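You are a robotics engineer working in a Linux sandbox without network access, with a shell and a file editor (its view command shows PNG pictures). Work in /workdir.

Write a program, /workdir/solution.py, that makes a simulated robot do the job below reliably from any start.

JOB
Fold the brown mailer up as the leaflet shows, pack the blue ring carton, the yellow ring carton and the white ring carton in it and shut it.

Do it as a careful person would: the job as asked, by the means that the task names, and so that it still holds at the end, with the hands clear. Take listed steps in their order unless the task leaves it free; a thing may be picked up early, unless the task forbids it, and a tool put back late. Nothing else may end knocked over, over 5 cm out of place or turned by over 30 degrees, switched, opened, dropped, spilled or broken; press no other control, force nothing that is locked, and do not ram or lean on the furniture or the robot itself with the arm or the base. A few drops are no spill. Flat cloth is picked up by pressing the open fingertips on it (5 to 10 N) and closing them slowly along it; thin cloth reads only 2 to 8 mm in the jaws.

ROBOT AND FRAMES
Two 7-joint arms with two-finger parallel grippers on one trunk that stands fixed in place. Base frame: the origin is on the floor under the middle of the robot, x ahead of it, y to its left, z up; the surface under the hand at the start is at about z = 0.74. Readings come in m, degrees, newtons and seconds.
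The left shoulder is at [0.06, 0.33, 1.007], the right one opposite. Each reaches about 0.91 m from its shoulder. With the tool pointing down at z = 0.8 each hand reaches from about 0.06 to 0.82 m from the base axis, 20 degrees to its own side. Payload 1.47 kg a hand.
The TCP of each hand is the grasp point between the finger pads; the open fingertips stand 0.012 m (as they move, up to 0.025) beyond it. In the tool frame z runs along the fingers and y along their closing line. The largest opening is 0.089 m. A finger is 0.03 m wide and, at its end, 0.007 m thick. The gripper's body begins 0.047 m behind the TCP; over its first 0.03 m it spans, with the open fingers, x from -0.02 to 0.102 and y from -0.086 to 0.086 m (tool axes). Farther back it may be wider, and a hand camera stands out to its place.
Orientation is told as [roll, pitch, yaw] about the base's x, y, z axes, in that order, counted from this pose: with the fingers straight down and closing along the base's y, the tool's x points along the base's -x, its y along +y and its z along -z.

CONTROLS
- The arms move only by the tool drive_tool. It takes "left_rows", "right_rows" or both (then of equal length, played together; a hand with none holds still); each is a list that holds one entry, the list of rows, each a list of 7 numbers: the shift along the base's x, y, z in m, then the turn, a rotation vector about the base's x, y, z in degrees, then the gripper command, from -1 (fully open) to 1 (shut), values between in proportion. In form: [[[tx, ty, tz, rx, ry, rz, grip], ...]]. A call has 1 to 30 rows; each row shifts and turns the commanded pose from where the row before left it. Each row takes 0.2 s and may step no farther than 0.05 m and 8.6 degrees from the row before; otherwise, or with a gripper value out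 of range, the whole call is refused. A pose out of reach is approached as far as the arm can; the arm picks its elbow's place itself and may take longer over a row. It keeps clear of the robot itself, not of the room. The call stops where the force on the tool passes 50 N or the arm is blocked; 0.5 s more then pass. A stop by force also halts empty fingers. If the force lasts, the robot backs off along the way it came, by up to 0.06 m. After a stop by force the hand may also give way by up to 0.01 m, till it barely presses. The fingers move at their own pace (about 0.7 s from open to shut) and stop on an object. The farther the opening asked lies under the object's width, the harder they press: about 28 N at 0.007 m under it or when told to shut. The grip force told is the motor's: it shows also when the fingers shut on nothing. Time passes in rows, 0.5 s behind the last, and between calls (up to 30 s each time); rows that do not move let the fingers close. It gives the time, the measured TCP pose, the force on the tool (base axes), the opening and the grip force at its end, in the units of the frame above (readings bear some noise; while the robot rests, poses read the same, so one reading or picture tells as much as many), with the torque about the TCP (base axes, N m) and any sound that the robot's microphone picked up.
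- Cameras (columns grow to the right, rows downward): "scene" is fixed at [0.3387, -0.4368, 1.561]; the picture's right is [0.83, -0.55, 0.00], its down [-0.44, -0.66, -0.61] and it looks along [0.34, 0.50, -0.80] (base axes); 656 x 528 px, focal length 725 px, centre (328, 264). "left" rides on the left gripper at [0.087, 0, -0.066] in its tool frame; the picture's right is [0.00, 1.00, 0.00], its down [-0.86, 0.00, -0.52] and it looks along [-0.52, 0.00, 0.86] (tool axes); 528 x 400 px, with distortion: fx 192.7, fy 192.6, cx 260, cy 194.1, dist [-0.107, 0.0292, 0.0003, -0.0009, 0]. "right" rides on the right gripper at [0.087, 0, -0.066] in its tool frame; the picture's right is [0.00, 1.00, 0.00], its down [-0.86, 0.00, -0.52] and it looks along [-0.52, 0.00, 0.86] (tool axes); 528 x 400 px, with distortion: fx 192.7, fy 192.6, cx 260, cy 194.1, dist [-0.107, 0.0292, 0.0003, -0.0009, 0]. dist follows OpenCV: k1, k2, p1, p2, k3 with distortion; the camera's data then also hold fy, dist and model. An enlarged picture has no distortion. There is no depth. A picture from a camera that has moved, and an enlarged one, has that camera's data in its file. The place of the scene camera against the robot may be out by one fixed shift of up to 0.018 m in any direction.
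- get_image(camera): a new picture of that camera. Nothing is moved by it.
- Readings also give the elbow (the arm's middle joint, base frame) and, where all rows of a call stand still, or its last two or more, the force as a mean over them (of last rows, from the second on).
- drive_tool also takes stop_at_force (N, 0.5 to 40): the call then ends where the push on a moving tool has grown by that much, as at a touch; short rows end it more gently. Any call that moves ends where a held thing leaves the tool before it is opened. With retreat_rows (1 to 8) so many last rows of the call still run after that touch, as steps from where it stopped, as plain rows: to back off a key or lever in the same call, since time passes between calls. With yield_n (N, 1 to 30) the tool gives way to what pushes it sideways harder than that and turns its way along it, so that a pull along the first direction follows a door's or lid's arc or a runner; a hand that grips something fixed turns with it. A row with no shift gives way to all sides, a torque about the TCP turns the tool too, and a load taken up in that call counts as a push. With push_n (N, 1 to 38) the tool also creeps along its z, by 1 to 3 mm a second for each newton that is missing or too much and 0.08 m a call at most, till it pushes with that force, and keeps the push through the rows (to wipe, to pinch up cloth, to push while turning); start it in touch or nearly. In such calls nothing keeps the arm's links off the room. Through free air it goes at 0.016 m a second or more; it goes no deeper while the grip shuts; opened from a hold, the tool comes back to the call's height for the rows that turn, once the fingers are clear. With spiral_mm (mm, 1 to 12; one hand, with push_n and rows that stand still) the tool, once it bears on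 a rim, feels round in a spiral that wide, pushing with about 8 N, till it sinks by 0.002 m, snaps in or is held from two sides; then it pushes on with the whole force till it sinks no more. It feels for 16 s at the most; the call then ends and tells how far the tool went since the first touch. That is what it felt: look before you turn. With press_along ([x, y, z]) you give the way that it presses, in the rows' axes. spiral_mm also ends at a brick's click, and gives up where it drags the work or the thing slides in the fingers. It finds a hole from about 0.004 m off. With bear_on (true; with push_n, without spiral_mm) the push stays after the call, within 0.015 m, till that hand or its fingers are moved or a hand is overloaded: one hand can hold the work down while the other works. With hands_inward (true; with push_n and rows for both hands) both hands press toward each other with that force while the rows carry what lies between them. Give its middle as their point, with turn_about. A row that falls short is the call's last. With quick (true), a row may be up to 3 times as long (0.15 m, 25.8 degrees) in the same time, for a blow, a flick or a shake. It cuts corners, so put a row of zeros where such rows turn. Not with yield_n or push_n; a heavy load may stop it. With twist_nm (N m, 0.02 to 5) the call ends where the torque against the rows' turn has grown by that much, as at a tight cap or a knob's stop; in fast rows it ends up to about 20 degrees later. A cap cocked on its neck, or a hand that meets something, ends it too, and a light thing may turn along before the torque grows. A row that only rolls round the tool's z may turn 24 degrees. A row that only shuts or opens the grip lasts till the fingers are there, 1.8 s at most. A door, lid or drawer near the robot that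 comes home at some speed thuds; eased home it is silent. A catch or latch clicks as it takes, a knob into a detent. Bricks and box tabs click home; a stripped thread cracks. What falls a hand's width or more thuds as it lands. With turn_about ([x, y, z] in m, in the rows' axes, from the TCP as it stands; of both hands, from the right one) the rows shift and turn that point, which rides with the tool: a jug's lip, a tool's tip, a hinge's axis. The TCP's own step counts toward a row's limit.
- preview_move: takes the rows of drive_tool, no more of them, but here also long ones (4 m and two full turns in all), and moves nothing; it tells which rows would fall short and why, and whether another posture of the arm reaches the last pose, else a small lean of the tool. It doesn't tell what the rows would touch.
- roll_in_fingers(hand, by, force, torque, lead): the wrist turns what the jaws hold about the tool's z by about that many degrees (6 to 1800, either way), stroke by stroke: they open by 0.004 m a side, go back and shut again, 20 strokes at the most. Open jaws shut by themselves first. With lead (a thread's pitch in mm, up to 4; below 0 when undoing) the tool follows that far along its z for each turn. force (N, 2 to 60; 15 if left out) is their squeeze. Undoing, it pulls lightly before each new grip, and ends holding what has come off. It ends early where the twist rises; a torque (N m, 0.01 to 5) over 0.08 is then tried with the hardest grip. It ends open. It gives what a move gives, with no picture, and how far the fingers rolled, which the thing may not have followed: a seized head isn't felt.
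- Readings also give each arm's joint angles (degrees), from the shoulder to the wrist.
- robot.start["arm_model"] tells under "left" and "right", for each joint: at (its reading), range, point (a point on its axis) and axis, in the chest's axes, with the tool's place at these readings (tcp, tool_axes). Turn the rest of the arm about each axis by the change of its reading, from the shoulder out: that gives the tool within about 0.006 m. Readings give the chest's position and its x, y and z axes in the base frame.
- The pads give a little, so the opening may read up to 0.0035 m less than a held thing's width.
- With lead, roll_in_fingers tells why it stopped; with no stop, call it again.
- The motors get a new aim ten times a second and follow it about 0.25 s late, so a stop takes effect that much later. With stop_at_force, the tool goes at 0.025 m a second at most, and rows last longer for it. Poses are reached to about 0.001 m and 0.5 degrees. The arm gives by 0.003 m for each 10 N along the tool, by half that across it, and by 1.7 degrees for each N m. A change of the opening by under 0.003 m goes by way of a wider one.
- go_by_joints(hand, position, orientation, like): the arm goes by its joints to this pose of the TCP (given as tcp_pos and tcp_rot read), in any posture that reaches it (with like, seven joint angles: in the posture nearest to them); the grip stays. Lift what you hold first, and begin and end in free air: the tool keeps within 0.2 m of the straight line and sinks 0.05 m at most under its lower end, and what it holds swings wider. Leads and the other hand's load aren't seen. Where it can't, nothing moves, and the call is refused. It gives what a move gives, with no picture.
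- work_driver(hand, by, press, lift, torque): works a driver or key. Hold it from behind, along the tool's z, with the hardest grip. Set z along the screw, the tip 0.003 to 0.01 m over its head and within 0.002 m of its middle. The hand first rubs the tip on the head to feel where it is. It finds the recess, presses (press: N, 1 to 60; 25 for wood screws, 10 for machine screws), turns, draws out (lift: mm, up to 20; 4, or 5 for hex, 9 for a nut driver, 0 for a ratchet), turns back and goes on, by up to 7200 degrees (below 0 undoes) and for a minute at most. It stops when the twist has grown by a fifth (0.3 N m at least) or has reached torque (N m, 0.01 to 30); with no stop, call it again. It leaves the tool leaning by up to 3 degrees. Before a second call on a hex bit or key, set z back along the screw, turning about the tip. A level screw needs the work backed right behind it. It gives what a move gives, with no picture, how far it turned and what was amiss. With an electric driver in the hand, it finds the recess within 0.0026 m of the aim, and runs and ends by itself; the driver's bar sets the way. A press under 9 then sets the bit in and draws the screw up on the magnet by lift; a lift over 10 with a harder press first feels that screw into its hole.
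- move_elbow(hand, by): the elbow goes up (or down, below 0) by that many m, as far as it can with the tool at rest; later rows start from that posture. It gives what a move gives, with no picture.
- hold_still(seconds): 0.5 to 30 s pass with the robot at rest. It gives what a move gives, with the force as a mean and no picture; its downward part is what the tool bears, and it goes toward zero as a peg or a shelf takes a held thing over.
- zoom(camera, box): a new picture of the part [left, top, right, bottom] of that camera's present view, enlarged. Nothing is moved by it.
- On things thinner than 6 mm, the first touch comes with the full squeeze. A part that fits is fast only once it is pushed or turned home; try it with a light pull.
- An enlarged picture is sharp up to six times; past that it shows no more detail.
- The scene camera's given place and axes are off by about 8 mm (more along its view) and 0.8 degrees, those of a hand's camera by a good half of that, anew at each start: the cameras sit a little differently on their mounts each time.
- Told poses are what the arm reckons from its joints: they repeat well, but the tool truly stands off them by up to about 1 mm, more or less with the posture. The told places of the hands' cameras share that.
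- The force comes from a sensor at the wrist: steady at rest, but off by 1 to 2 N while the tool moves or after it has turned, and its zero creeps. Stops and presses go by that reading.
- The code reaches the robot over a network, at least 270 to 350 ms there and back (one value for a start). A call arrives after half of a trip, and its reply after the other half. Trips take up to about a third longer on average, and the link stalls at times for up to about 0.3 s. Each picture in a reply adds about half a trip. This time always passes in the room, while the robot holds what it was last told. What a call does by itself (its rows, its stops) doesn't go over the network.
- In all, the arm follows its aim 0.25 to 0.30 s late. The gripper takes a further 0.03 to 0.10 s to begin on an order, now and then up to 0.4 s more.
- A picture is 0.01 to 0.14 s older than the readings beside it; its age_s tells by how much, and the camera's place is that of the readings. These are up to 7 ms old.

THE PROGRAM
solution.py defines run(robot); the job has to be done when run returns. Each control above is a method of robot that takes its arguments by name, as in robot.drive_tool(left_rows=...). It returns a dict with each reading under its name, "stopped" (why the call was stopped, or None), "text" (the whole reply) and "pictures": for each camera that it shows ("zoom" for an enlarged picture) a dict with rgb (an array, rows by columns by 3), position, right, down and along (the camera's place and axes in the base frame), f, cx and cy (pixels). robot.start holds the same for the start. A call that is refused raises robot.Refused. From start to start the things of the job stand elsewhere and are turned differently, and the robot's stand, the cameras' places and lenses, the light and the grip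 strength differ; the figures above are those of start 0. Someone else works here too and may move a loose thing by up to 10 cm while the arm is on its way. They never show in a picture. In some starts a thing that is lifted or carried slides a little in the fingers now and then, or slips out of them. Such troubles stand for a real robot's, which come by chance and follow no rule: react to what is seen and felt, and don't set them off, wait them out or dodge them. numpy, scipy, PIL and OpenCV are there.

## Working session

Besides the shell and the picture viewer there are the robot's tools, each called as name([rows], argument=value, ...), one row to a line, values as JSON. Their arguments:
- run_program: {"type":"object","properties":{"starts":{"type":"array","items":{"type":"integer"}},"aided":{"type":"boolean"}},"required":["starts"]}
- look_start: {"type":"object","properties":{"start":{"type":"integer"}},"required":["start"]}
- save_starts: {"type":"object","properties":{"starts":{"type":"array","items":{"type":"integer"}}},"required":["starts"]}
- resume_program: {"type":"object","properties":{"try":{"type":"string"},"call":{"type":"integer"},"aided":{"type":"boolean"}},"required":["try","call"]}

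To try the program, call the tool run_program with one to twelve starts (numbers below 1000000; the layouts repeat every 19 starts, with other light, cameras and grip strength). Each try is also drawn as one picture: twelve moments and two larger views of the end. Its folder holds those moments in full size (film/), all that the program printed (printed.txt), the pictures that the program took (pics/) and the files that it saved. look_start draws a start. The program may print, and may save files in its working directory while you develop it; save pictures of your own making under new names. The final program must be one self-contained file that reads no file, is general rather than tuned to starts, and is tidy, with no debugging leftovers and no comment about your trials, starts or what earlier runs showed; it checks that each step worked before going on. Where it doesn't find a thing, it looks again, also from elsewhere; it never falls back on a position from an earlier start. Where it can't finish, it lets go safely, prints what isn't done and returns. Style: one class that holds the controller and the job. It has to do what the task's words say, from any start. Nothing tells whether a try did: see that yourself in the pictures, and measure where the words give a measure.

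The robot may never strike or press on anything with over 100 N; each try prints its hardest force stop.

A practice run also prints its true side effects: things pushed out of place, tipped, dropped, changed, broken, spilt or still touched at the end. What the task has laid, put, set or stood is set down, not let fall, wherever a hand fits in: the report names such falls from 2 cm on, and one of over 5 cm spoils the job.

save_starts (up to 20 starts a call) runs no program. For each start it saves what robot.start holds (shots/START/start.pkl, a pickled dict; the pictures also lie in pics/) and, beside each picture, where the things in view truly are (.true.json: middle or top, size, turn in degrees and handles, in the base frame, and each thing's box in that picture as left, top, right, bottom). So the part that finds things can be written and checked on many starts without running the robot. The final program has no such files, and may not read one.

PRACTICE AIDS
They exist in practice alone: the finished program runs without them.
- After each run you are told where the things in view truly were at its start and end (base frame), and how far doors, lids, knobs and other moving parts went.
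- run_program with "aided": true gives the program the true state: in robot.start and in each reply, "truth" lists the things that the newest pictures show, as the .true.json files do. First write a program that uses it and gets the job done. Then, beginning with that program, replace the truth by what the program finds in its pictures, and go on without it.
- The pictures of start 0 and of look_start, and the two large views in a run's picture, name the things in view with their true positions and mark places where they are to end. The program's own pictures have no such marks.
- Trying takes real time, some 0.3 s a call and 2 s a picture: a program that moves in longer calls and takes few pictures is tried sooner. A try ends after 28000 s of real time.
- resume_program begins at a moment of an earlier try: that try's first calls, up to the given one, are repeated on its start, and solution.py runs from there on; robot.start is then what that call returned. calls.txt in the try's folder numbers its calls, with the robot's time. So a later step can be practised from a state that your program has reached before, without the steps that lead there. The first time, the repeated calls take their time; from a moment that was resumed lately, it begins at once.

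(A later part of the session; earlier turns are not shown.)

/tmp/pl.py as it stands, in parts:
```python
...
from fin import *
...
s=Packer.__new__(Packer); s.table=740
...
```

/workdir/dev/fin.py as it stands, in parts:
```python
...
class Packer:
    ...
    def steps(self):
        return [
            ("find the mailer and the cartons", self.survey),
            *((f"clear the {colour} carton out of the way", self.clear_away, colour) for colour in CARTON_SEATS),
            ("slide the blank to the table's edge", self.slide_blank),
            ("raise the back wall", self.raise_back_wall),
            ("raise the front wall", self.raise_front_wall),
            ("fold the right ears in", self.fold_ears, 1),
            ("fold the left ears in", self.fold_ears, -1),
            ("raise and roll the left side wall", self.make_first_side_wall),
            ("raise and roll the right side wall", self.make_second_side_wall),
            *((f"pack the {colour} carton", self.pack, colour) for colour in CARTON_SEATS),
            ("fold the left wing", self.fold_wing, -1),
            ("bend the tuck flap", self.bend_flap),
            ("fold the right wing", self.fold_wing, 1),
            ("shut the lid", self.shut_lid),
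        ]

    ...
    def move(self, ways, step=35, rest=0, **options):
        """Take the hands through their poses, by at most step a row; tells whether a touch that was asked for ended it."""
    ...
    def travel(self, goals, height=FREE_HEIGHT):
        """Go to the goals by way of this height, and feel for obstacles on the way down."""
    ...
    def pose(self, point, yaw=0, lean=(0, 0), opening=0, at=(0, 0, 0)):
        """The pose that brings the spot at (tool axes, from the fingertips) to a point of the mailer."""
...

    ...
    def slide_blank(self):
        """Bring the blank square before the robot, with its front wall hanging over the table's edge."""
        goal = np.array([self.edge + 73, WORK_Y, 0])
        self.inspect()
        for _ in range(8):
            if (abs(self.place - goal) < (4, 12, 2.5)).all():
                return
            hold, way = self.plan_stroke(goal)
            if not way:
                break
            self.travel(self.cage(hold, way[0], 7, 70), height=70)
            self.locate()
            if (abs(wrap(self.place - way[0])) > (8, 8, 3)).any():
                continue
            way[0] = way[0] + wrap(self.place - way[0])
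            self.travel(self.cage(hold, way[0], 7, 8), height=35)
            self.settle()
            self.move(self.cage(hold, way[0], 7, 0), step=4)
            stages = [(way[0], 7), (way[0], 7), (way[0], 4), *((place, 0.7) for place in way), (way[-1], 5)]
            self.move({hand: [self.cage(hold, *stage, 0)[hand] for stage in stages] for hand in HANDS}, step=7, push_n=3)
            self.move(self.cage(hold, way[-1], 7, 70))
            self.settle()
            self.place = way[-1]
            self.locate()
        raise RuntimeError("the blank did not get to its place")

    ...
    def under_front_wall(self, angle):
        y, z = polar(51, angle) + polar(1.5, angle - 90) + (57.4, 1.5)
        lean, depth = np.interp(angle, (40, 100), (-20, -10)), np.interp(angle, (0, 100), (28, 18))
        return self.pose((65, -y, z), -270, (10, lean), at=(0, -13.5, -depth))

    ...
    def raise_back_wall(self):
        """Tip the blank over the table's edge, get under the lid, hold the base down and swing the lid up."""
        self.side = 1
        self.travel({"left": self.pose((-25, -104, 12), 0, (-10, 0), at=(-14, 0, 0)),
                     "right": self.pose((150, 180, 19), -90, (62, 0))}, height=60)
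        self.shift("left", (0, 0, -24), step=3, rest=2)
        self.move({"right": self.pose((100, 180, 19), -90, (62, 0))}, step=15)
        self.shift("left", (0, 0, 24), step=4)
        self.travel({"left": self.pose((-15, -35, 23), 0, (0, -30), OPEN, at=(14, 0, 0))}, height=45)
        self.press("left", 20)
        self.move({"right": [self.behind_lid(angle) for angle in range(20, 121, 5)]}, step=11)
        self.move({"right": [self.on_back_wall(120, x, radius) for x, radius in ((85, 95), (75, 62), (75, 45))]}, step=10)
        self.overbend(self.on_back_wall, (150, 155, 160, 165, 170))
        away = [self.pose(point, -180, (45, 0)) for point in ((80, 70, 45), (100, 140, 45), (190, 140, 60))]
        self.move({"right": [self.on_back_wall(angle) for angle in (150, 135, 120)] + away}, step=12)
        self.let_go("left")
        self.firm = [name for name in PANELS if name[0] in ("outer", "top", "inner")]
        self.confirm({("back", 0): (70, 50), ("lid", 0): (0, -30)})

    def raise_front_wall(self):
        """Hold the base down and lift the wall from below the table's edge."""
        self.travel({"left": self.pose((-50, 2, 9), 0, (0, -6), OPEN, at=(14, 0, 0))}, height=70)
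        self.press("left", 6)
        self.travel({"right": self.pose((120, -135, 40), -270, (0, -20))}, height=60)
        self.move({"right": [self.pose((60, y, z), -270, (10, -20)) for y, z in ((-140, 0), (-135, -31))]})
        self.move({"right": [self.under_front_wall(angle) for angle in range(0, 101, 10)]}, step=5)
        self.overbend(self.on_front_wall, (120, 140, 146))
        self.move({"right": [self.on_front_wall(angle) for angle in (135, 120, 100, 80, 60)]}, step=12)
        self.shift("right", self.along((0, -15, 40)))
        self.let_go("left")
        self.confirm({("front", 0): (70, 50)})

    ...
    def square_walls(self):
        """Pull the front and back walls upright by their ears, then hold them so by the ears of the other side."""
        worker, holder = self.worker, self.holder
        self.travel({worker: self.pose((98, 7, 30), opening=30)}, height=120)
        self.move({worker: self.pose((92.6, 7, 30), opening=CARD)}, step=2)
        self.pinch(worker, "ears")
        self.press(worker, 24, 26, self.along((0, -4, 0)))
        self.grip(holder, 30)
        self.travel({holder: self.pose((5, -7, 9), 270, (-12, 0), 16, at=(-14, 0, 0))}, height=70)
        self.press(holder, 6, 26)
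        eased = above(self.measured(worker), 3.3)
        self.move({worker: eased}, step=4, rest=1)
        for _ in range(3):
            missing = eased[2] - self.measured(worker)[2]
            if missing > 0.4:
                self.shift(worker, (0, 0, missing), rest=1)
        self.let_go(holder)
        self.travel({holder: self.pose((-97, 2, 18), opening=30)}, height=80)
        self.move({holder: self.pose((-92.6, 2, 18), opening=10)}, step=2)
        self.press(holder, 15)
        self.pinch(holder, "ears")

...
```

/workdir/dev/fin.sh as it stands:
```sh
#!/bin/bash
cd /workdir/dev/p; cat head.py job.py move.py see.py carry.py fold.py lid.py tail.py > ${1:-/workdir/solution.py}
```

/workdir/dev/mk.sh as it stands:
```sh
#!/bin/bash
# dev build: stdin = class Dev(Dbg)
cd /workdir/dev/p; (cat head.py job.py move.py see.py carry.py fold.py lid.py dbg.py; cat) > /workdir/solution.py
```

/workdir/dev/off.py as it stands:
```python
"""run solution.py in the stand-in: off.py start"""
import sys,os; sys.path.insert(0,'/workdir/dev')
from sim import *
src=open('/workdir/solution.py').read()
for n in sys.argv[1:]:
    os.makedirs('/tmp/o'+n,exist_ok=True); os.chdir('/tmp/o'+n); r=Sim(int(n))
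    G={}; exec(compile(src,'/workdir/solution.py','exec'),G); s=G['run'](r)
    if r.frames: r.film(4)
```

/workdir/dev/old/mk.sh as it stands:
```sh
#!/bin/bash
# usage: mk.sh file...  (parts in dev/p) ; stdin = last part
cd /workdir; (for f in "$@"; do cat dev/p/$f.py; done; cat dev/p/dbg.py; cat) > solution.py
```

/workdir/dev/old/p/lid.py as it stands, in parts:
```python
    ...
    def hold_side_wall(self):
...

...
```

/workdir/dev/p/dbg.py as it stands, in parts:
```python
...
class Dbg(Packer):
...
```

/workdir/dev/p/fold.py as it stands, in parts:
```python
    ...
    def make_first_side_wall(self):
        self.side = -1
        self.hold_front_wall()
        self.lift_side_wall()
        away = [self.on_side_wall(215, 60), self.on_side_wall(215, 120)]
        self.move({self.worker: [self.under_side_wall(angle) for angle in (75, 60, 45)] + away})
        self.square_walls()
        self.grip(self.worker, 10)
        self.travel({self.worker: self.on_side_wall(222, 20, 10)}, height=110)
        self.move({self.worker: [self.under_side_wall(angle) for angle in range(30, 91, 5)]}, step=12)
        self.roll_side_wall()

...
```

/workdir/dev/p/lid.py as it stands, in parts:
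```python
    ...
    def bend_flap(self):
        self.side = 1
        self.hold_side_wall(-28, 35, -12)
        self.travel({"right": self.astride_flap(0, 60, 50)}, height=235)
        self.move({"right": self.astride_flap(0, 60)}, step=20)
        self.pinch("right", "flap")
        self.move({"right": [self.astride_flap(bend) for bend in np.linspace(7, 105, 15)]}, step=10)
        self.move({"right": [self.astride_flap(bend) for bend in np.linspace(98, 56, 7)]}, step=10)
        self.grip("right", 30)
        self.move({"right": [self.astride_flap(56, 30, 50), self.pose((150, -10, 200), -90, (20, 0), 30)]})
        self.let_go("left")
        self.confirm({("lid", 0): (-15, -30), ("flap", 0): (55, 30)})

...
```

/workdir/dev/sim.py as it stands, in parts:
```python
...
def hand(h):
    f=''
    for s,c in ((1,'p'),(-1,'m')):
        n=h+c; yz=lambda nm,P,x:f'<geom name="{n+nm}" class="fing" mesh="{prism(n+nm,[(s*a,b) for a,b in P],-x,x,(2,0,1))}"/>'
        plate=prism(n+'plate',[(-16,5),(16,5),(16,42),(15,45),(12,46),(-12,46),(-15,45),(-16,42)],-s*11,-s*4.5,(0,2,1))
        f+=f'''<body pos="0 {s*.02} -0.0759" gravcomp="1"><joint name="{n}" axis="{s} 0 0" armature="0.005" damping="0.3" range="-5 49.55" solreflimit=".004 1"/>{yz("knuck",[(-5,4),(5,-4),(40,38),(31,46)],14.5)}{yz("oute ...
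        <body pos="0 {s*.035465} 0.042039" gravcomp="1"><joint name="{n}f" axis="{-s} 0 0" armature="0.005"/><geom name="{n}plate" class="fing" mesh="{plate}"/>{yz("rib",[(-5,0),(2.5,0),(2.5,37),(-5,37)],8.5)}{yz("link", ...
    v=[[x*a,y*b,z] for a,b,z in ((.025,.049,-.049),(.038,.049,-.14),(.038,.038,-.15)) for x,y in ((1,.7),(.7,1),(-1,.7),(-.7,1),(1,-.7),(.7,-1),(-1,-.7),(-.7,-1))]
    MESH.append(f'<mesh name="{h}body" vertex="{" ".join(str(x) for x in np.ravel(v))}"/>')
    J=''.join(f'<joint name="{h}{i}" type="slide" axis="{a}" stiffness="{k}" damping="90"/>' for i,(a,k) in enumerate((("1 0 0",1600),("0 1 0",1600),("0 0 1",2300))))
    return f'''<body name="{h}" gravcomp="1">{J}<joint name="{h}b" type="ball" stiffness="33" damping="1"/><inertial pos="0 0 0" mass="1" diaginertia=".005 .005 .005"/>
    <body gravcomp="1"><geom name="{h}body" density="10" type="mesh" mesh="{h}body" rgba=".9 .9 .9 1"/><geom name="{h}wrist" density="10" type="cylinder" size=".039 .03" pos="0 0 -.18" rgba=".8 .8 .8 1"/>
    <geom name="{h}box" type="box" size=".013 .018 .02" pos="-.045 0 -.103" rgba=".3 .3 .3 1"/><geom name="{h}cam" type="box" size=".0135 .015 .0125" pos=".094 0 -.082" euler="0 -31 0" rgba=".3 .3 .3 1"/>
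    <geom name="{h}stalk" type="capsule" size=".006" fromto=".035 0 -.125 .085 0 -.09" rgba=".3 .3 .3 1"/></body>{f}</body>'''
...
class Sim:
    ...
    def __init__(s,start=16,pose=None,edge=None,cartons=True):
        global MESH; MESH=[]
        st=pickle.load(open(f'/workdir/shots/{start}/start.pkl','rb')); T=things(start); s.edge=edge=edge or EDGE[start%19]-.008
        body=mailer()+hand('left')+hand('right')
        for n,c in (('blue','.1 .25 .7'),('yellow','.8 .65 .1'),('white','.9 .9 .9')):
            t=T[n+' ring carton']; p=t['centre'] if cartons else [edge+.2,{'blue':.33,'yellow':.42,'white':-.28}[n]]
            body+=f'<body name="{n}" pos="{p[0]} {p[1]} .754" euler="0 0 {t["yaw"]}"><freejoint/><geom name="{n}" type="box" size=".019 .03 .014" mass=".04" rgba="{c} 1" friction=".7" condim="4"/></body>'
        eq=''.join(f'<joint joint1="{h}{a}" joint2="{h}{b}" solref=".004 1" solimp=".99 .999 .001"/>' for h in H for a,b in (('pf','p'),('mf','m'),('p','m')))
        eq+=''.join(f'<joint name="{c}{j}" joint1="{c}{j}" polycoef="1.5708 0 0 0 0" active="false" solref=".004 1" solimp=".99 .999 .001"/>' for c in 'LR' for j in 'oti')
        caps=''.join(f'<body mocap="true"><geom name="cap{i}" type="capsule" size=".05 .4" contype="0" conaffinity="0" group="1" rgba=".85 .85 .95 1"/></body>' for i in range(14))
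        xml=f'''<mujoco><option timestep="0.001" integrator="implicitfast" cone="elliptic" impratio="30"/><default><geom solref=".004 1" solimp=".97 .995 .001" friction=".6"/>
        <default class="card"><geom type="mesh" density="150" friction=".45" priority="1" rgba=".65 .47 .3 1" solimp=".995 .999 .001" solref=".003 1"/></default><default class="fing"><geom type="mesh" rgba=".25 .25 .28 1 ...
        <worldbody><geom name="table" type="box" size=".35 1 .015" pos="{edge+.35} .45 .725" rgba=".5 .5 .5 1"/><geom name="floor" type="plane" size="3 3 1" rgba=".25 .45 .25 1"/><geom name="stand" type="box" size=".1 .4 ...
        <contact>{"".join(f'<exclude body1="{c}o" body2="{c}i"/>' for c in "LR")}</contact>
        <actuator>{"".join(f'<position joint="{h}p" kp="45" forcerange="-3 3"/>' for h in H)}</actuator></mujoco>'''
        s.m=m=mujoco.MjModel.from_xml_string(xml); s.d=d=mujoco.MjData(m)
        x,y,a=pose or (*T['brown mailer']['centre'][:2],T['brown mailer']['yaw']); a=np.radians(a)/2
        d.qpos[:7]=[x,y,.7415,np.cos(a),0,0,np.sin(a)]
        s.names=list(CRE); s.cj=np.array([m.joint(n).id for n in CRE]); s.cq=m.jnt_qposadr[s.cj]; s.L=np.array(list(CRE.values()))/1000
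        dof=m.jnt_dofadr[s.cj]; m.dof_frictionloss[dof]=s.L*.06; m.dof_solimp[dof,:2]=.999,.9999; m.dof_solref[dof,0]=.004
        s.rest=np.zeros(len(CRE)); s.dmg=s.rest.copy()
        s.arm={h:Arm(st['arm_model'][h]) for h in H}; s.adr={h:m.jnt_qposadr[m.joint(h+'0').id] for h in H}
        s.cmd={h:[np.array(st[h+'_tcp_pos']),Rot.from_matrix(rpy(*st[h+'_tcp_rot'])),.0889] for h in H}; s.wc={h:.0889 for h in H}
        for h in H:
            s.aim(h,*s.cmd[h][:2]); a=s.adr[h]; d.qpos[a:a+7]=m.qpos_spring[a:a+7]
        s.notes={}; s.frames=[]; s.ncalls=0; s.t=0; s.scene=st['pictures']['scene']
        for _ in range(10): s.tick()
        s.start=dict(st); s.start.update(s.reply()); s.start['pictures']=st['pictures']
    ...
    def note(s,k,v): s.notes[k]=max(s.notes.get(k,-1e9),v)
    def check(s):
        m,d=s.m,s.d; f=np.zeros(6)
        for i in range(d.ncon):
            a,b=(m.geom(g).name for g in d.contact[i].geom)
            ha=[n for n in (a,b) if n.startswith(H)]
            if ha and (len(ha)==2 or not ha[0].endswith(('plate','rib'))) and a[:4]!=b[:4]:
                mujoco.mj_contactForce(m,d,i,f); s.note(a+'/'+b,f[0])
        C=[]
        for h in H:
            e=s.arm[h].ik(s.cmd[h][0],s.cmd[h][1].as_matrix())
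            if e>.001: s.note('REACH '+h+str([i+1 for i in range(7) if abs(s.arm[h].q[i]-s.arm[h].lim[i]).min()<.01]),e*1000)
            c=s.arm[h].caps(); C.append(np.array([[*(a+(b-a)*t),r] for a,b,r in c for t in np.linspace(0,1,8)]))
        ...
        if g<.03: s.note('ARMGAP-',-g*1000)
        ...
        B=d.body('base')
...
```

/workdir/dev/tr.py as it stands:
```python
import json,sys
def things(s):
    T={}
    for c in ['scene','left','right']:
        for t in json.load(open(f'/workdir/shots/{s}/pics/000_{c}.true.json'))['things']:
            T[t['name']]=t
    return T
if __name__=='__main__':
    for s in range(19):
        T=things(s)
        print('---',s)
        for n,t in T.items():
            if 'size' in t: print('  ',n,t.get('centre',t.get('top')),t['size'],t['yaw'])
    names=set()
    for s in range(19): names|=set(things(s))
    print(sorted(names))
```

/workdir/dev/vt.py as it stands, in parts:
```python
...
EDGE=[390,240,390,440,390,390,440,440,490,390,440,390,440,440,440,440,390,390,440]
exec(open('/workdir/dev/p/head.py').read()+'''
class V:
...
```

View /workdir/view/m.png

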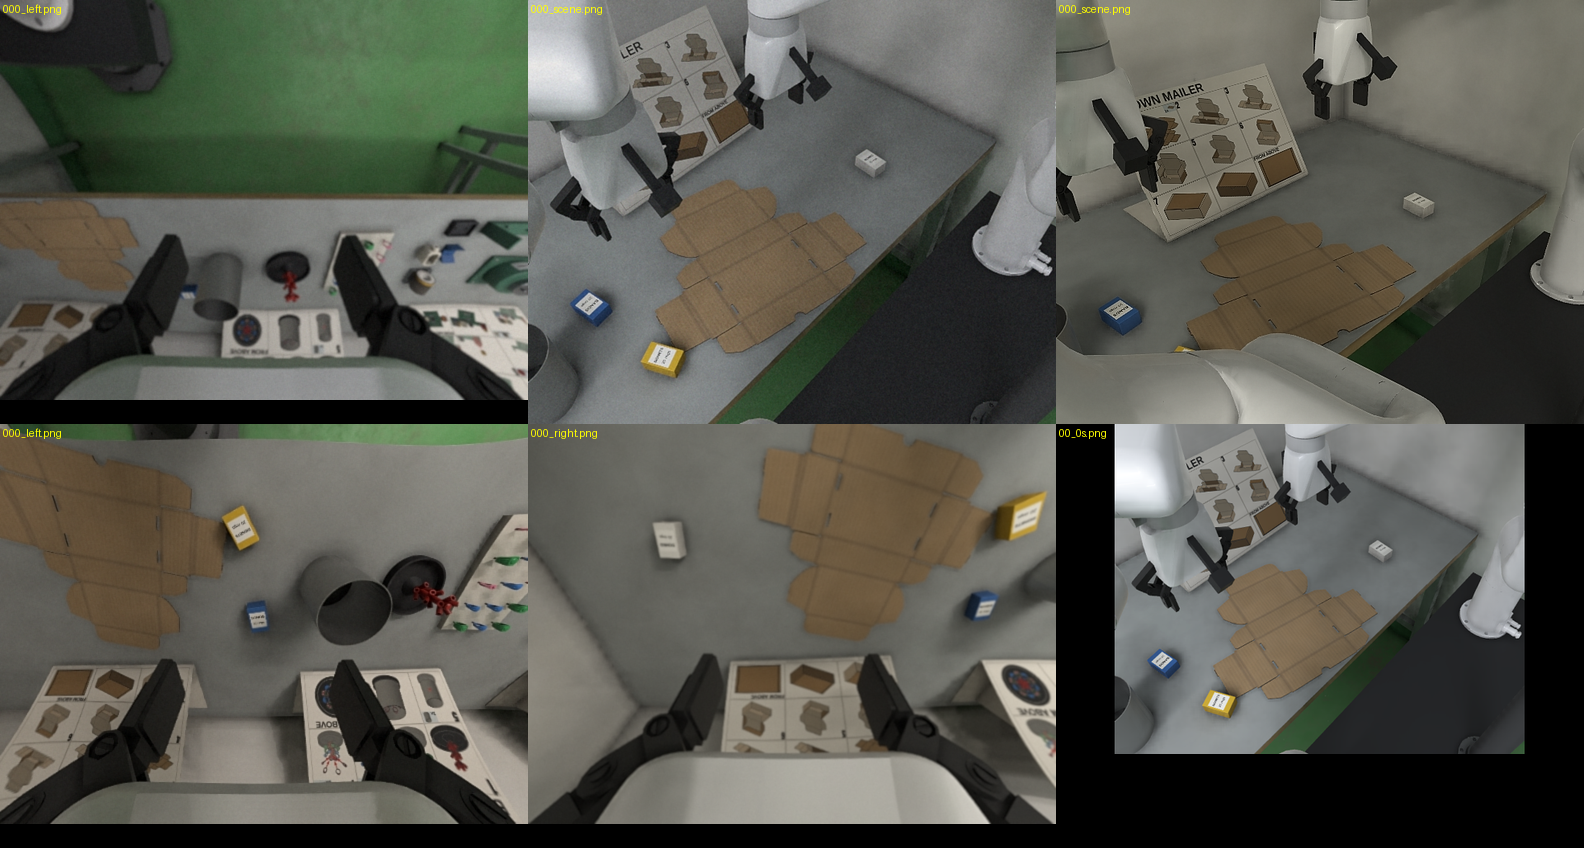

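```bash
cd /workdir/dev; cat > rep.py <<'E'
def rep(f,*pairs):
    f='/workdir/dev/p/'+f+'.py'; s=open(f).read()
    for a,b in zip(pairs[::2],pairs[1::2]):
        assert s.count(a)==1,(s.count(a),a); s=s.replace(a,b)
    open(f,'w').write(s)
def cut(f,a,b,new):
    f='/workdir/dev/p/'+f+'.py'; s=open(f).read(); i=s.index(a); j=s.index(b,i) if b else len(s); open(f,'w').write(s[:i]+new+s[j:])
E
python - <<'E'
from rep import *
rep('fold',"self.edge + 73","self.edge + 84","(-25, -104, 12)","(-25, -106, 12)",'(0, 0, -24), step=3','(0, 0, -20), step=2.5','(0, 0, 24), step=4','(0, 0, 20), step=3',
'''        self.travel({"right": self.pose((120, -135, 40), -270, (0, -20))}, height=60)
        self.move({"right": [self.pose((60, y, z), -270, (10, -20)) for y, z in ((-140, 0), (-135, -31))]})
''','''        self.travel({"right": self.pose((120, -135, 40), -270, (0, -20))}, height=60)
        self.move({"right": [self.pose(point, -270, (10, -20)) for point in ((67, -134, 10), (61, -121, -27))]}, step=12)
''',"(28, 18))","(24, 18))","(5, -7, 9), 270, (-12, 0), 16","(2, -2, 9), 270, (-12, 0), 7")
E
sed -i 's/e+73/e+84/' /tmp/pl.py; ./fin.sh /workdir/dev/fin.py; python /tmp/pl.py | grep -c STUCK
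echo 'class Dev(Dbg): pass' | ./mk.sh; export OMP_NUM_THREADS=1 OPENBLAS_NUM_THREADS=1; time (python off.py 1 & python off.py 8; wait) | cut -c1-150; for n in 1 8; do grep -E 'REACH|ARMGAP|LOW|right=(49|5)|stand|TROUBLE|EXC|END|FOLDS' /tmp/o$n/log.txt | cut -c1-190 | head -30; done
```

```text
0
Could not raise and roll the left side wall: something is in the way of the hand
Could not raise and roll the left side wall: something is in the way of the hand
Could not raise and roll the left side wall: something is in the way of the hand
Could not raise and roll the left side wall: something is in the way of the hand
Not done: raise and roll the left side wall; raise and roll the right side wall; pack the blue carton; pack the yellow carton; pack the white carton; 
Could not raise and roll the left side wall: something is in the way of the hand
Could not raise and roll the left side wall: something is in the way of the hand
Could not raise and roll the left side wall: something is in the way of the hand
Could not raise and roll the left side wall: something is in the way of the hand
Not done: raise and roll the left side wall; raise and roll the right side wall; pack the blue carton; pack the yellow carton; pack the white carton; 
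69 raise_front_wall+5 t165 L(-51 16 4)f(1 1 22) R(62 -124 -22)f(2 -4 11)  !stand/rightpouter=11
70 raise_front_wall+6 t171 L(-51 16 4)f(0 2 22) R(61 -63 33)f(-1 -4 1) M(0 1 2)1/0 F=98  !stand/rightpouter=16
TROUBLE something is in the way of the hand
TROUBLE something is in the way of the hand
TROUBLE something is in the way of the hand
TROUBLE something is in the way of the hand
212 END t473 L(-93 0 75)f(0 0 0)w30.0 R(12 -5 85)f(0 0 0)w30.0 
FOLDS {'F': 73, 'B': 70, 'lid': -17, 'tuck': 0, 'Lfe': 86, 'Lbe': 84, 'Lo': 29, 'Lt': 20, 'Li': 4, 'Lw': 0, 'Rfe': 82, 'Rbe': 82, 'Ro': 0, 'Rt': 0, 'Ri': 0, 'Rw': 0}
TROUBLE something is in the way of the hand
TROUBLE something is in the way of the hand
TROUBLE something is in the way of the hand
TROUBLE something is in the way of the hand
220 END t508 L(-94 -1 76)f(0 0 0)w30.0 R(12 -5 85)f(0 0 0)w30.0 
FOLDS {'F': 73, 'B': 70, 'lid': -17, 'tuck': 0, 'Lfe': 86, 'Lbe': 84, 'Lo': 29, 'Lt': 20, 'Li': 4, 'Lw': 0, 'Rfe': 83, 'Rbe': 82, 'Ro': 0, 'Rt': 0, 'Ri': 0, 'Rw': 0}
real	1m1.695s
user	1m56.678s
sys	0m0.148s
```

```bash
cd /workdir/dev; python - <<'E'
s=open('sim.py').read()
s=s.replace('''{yz("outer",[(15,-15),(66,8),(55,30),(45,25)],7)}''','')
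s=s.replace("""8.5)}</body></body>'''""","""8.5)}</body></body><body pos="0 {s*.035} -0.0909" gravcomp="1"><joint name="{n}o" axis="{s} 0 0" armature="0.005"/>{yz("outer",[(0,0),(51,23),(40,45),(30,40)],7)}</body>'''""")
s=s.replace("(('pf','p'),","(('po','p'),('mo','m'),('pf','p'),").replace('<geom name="{h}body" density="10"','<geom name="{h}body" contype="2" conaffinity="1" density="10"')
open('sim.py','w').write(s)
E
export OMP_NUM_THREADS=1 OPENBLAS_NUM_THREADS=1; time (python off.py 1 & python off.py 8; wait) | cut -c1-150; for n in 1 8; do grep -E 'REACH|ARMGAP|LOW|right=(49|5)|stand|TROUBLE|EXC|END|FOLDS' /tmp/o$n/log.txt | cut -c1-190 | head -20; done
```

```text
The mailer is packed and shut.
The mailer is packed and shut.
234 pack+17:inspect t545 L(-200 7 155)f(0 0 0)w44.7 R(202 6 155)f(0 0 0)w44.7  !WIDE right=497
235 hold_side_wall+1:travel t546 R(97 -28 80)f(0 0 0)w36.0  !WIDE right=497
258 confirm+3:inspect t594 L(-200 7 155)f(0 0 0)w42.0 R(202 6 155)f(0 0 0)w30.0  !WIDE right=495
259 hold_side_wall+1:travel t596 L(-97 -28 80)f(0 0 0)w36.0  !WIDE right=495
260 hold_side_wall+1:travel t598 L(-97 -28 35)f(0 0 0)w36.0 M(0 0 2)-0/0  !WIDE right=495
261 hold_side_wall+2 t600 L(-93 -28 35)f(0 0 0)w9.7 M(0 0 2)0/0 w(312 72 757 181 0)  !WIDE right=495
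262 hold_side_wall+3:pinch t601 L(-93 -28 35)f(0 0 0)w9.6  !WIDE right=495
263 hold_side_wall+4:shift t602 L(-93 -28 35)f(0 0 4)w9.6 M(0 0 1)-0/0  !WIDE right=495
264 bend_flap+3:travel t604 R(202 6 155)f(0 0 0)w30.0 M(0 0 2)-0/0  !WIDE right=513
266 bend_flap+3:travel t609 R(61 113 235)f(0 0 0)w59.9 M(0 0 2)-0/0  !WIDE right=493
273 bend_flap+9 t623 R(150 -10 200)f(0 0 0)w30.0 M(0 0 2)-0/0  !WIDE right=490
332 END t743 L(-200 9 155)f(0 0 0)w79.9 R(203 -1 155)f(0 0 0) M(0 0 2)0/0 
FOLDS {'F': 85, 'B': 91, 'lid': 91, 'tuck': 88, 'Lfe': 90, 'Lbe': 90, 'Lo': 90, 'Lt': 90, 'Li': 90, 'Lw': 92, 'Rfe': 90, 'Rbe': 90, 'Ro': 90, 'Rt': 90, 'Ri': 90, 'Rw': 93}
277 bend_flap+3:travel t646 R(61 113 235)f(0 0 0)w59.9  !REACH right[]=37
278 bend_flap+3:travel t647 R(61 113 229)f(0 0 0)w59.9  !REACH right[]=37
279 bend_flap+4 t649 R(40 100 186)f(0 0 0)w59.9  !REACH right[]=32
280 bend_flap+5:pinch t650 R(40 100 186)f(0 0 0)w2.8 lid=-12  !REACH right[]=26
281 bend_flap+6 t654 R(40 69 165)f(0 -1 2)w2.8 M(0 0 2)0/0 lid=-11 tuck=103  !REACH right[]=3
321 shut_lid+4:travel t735 R(10 121 225)f(0 0 0)w30.0  !REACH right[]=24
322 shut_lid+4:travel t738 R(10 121 186)f(0 0 0)w30.0  !REACH right[]=26
323 shut_lid+5 t743 R(10 -37 128)f(0 0 1)w30.0 M(0 0 2)-0/0 B=91 lid=47 tuck=67  !REACH right[]=17
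343 END t781 L(-201 -23 155)f(0 0 0)w79.9 R(204 -37 155)f(0 0 0) 
FOLDS {'F': 85, 'B': 91, 'lid': 91, 'tuck': 88, 'Lfe': 90, 'Lbe': 90, 'Lo': 90, 'Lt': 90, 'Li': 90, 'Lw': 92, 'Rfe': 90, 'Rbe': 90, 'Ro': 90, 'Rt': 90, 'Ri': 90, 'Rw': 93}
real	1m50.025s
user	3m33.007s
sys	0m0.172s
```

```bash
cd /workdir/dev; python - <<'E'
from rep import *
s=open('p/lid.py').read()
s=s.replace('self.side = 1\n        self.hold_side_wall(-28, 35, -12)\n        self.travel({"right"','self.side = -1\n        self.hold_side_wall(-28, 35, -12)\n        self.travel({"right"').replace('self.side = 1\n        self.travel({"left"','self.side = -1\n        self.travel({"left"')
s=s.replace('"right"','"@"').replace('"left"','"right"').replace('"@"','"left"'); open('p/lid.py','w').write(s)
rep('job','''            ("fold the left wing", self.fold_wing, -1),
            ("bend the tuck flap", self.bend_flap),
            ("fold the right wing", self.fold_wing, 1),''','''            ("fold the right wing", self.fold_wing, 1),
            ("bend the tuck flap", self.bend_flap),
            ("fold the left wing", self.fold_wing, -1),''')
s=open('sim.py').read()
s=s.replace("        eq=''.join(f'<joint joint1","""        fy=T['steel flask']['centre'][1] if 'steel flask' in T else next(y for y in np.arange(.405,.8,.05) if all(np.hypot(T[c+' ring carton']['centre'][0]-edge-.233,T[c+' ring carton']['centre'][1]-y)>.15 for c in ('blue','yellow')))
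        body+=f'<geom name="flask" type="cylinder" size=".056 .0675" pos="{edge+.233} {fy} .8075" margin=".012" gap=".012"/><geom name="leaflet" type="box" size=".005 .5 .3" pos="{edge+.483} 0 .74" euler="0 15 0" margin=".012" gap=".012"/>'
        eq=''.join(f'<joint joint1""")
s=s.replace("if ha and (len(ha)==2","if {a,b}&{'flask','leaflet'}: s.note('NEAR-'+a+'/'+b,-1000*d.contact[i].dist)\n            if ha and (len(ha)==2")
open('sim.py','w').write(s)
E
echo 'class Dev(Dbg): pass' | ./mk.sh; export OMP_NUM_THREADS=1 OPENBLAS_NUM_THREADS=1; time (python off.py 7 13 & python off.py 8 9; wait) | cut -c1-150; for n in 7 8 9 13; do echo $n; grep -E 'REACH|ARMGAP|LOW|right=(4[7-9]|5)|NEAR|stand|TROUBLE|EXC|FOLDS' /tmp/o$n/log.txt | cut -c1-190 | head -12; done
cat > m_early.py <<'E'
class Dev(Dbg):
    def steps(s): return Dbg.steps(s)[:5]
E
./mk.sh < m_early.py; (python off.py 0 2 3 4 5 6 10 & python off.py 11 12 14 15 16 17 18; wait) | sort | uniq -c | cut -c1-150;  for n in 0 2 3 4 5 6 10 11 12 14 15 16 17 18; do grep -H -E '!|TROUBLE|EXC' /tmp/o$n/log.txt | cut -c1-190 | head -4; done
```

```text
The mailer is packed and shut.
Could not fold the left ears in: stopped in row 1 (left hand): the force on the tool passed its limit at 50 N
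Could not fold the left ears in: stopped in row 1 (left hand): the force on the tool passed its limit at 50 N
Could not fold the left ears in: stopped in row 1 (left hand): the force on the tool passed its limit at 50 N
Could not fold the left ears in: stopped in row 6 (left hand): the force on the tool passed its limit at 50 N
Not done: fold the left ears in; raise and roll the left side wall; raise and roll the right side wall; pack the blue carton; pack the yellow carton; 
The mailer is packed and shut.
The mailer is packed and shut.
7
FOLDS {'F': 85, 'B': 91, 'lid': 91, 'tuck': 88, 'Lfe': 90, 'Lbe': 90, 'Lo': 90, 'Lt': 90, 'Li': 90, 'Lw': 93, 'Rfe': 90, 'Rbe': 90, 'Ro': 90, 'Rt': 90, 'Ri': 90, 'Rw': 92}
8
12 pick+12:travel t31 L(220 265 12)f(0 0 0)w63.9  !NEAR-flask/leftmouter=-20 flask/leftmouter=0
22 pick+12:travel t56 L(294 97 12)f(0 0 0)w63.9  !NEAR-flask/leftbox=-16 flask/leftbox=0
23 pick+13:grip t57 L(294 97 12)f(0 0 0)w37.7  !NEAR-flask/leftbox=-15 flask/leftbox=0
24 clear_away+8 t63 L(366 448 50)f(0 0 0)w37.7 y(547 540 792 90 0)  !NEAR-flask/leftbox=-19 flask/leftbox=0
115 fold_ears+5:travel t281 L(-160 88 81)f(1 -31 31) M(0 0 2)-0/0  !NEAR-flask/leftcam=-12 flask/leftcam=20
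116 fold_ears+6 t282 L(-131 95 23)f(13 -17 12) M(0 0 2)0/0  !NEAR-flask/leftcam=-12 flask/leftcam=21
117 fold_ears+7 t287 L(-72 48 24)f(-1 -1 1) M(1 1 2)-0/0 B=63 Lbe=154  !NEAR-flask/leftcam=-12 flask/leftcam=23
276 bend_flap+3:travel t645 L(-61 113 235)f(0 0 0)w59.9  !REACH left[]=15
277 bend_flap+3:travel t646 L(-61 113 229)f(0 0 0)w59.9 M(0 0 2)-0/0  !REACH left[]=14
278 bend_flap+4 t648 L(-40 100 186)f(0 0 0)w59.9  !REACH left[]=7
303 fold_wing+11 t699 L(-135 82 104)f(2 -10 10)w42.0 M(0 0 2)0/0  !NEAR-flask/leftbody=-24 flask/leftbody=0 NEAR-flask/leftbox=-12 flask/leftbox=15
304 fold_wing+12 t701 L(-96 72 105)f(-3 0 0)w42.0 M(2 0 2)-0/0 Lw=85  !NEAR-flask/leftbox=-12 flask/leftbox=4
9
3 survey+15 t10 L(126 -33 175)f(0 0 0) R(-100 164 175)f(0 0 0) M(0 0 1)0/0 b(454 315 754 74 0) y(600 251 754 46 0) w(595 -439 754 94 0)  !WIDE right=533
27 pick+6:travel t71 R(-216 212 155)f(0 0 0)  !WIDE right=475
28 pick+6:travel t75 R(-216 212 102)f(0 0 0)  !WIDE right=475
29 pick+12:travel t76 R(-216 212 75)f(0 0 0)w63.9  !WIDE right=475
30 pick+12:travel t79 R(-216 212 12)f(0 0 0)w63.9  !WIDE right=475
31 pick+13:grip t81 R(-216 212 12)f(0 0 0)w37.7  !WIDE right=475
32 clear_away+8 t84 R(-112 318 50)f(0 0 0)w37.8 w(447 -429 792 90 2)  !WIDE right=475
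126 fold_ears+5:travel t308 L(-160 86 82)f(2 -33 35) M(0 0 2)0/0 F=90  !NEAR-flask/leftcam=-12 flask/leftcam=21
127 fold_ears+6 t309 L(-154 76 86)f(4 -16 20) M(0 0 2)0/0  !NEAR-flask/leftcam=-12 flask/leftcam=24 <in row 1 (left hand): the force on the tool passed its limit at 50 N>
TROUBLE stopped in row 1 (left hand): the force on the tool passed its limit at 50 N
128 let_go_safely+4:let_go t310 L(-154 76 87)f(4 -16 19) R(55 -57 23)f(0 0 0)w2.9 M(0 0 2)0/0  !NEAR-flask/leftcam=-12 flask/leftcam=8
129 let_go_safely+4:let_go t311 L(-153 76 86)f(4 -16 19)w29.8 R(55 -57 22)f(0 0 0)w29.8 M(-1 6 2)1/0 F=75  !NEAR-flask/leftcam=-12 flask/leftcam=12
13
3 survey+15 t10 L(-129 -29 175)f(0 0 0) R(145 93 175)f(0 0 0) M(0 0 1)0/0 b(662 249 754 14 0) y(819 181 754 99 0) w(574 -379 754 147 0)  !WIDE right=534
109 fold_ears+5:travel t256 L(-160 87 82)f(2 -33 34)  !NEAR-flask/leftcam=-12 flask/leftcam=20
110 fold_ears+6 t258 L(-129 96 23)f(16 -16 12) M(0 0 2)-0/0  !NEAR-flask/leftcam=-12 flask/leftcam=57
111 fold_ears+7 t263 L(-72 48 24)f(-1 -1 1) M(1 1 2)-0/0 B=62 Lbe=154  !NEAR-flask/leftcam=-12 flask/leftcam=21
294 fold_wing+11 t673 L(-135 82 104)f(3 -9 10)w42.0  !NEAR-flask/leftbox=-12 flask/leftbox=15
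295 fold_wing+12 t676 L(-96 72 105)f(-3 0 0)w42.0 M(2 0 2)-0/0 Lw=85 y(546 24 757 -2 0)  !NEAR-flask/leftbox=-12 flask/leftbox=2
298 fold_wing+15 t681 L(-138 66 107)f(1 0 1)w42.0 M(0 0 2)-0/0 B=85 lid=-17 tuck=53 Lw=95 b(550 121 757 -1 0)  !NEAR-flask/leftbox=-12 flask/leftbox=1
299 fold_wing+16:let_go t682 R(93 -28 34)f(0 0 -1)w9.6  !NEAR-flask/leftbox=-12 flask/leftbox=1
300 fold_wing+16:let_go t683 R(93 -28 34)f(0 0 0)w29.9 w(510 73 757 178 0)  !NEAR-flask/leftbox=-12 flask/leftbox=1
301 fold_wing+16:let_go t685 R(93 -28 85)f(0 0 0)w30.0  !NEAR-flask/leftbox=-12 flask/leftbox=1
302 confirm+3:inspect t687 L(-200 -30 155)f(0 0 0)w42.0  !NEAR-flask/leftbox=-12 flask/leftbox=1
FOLDS {'F': 85, 'B': 91, 'lid': 91, 'tuck': 88, 'Lfe': 90, 'Lbe': 90, 'Lo': 90, 'Lt': 90, 'Li': 90, 'Lw': 93, 'Rfe': 90, 'Rbe': 90, 'Ro': 90, 'Rt': 90, 'Ri': 90, 'Rw': 92}
     14 The mailer is packed and shut.
/tmp/o0/log.txt:3 survey+15 t10 L(-144 95 175)f(0 0 0) R(127 -32 175)f(0 0 0) M(0 0 1)0/0 b(482 283 754 264 0) y(588 339 754 258 0) w(727 -226 754 -45 0)  !WIDE right=458
/tmp/o2/log.txt:12 pick+12:travel t31 L(-307 -321 12)f(0 0 0)w63.9  !NEAR-flask/leftmouter=-23 flask/leftmouter=0
/tmp/o11/log.txt:3 survey+15 t11 L(-112 152 175)f(0 0 0) R(81 -78 175)f(0 0 0) M(0 0 1)-0/0 b(622 238 754 110 0) y(756 249 754 110 0) w(739 -365 754 125 0)  !WIDE right=602
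/tmp/o15/log.txt:3 survey+15 t10 L(-142 -3 175)f(0 0 0) R(151 64 175)f(0 0 0) M(0 0 1)0/0 b(542 297 754 201 0) y(755 246 754 -2 0) w(796 -273 754 1 0)  !WIDE right=486
/tmp/o17/log.txt:3 survey+15 t9 L(-151 35 175)f(0 0 0) R(149 25 175)f(0 0 0) M(0 0 1)-0/0 b(551 239 754 125 0) y(675 116 754 262 0) w(726 -304 754 173 0)  !WIDE right=553
real	3m39.907s
user	6m4.669s
sys	0m0.183s
```

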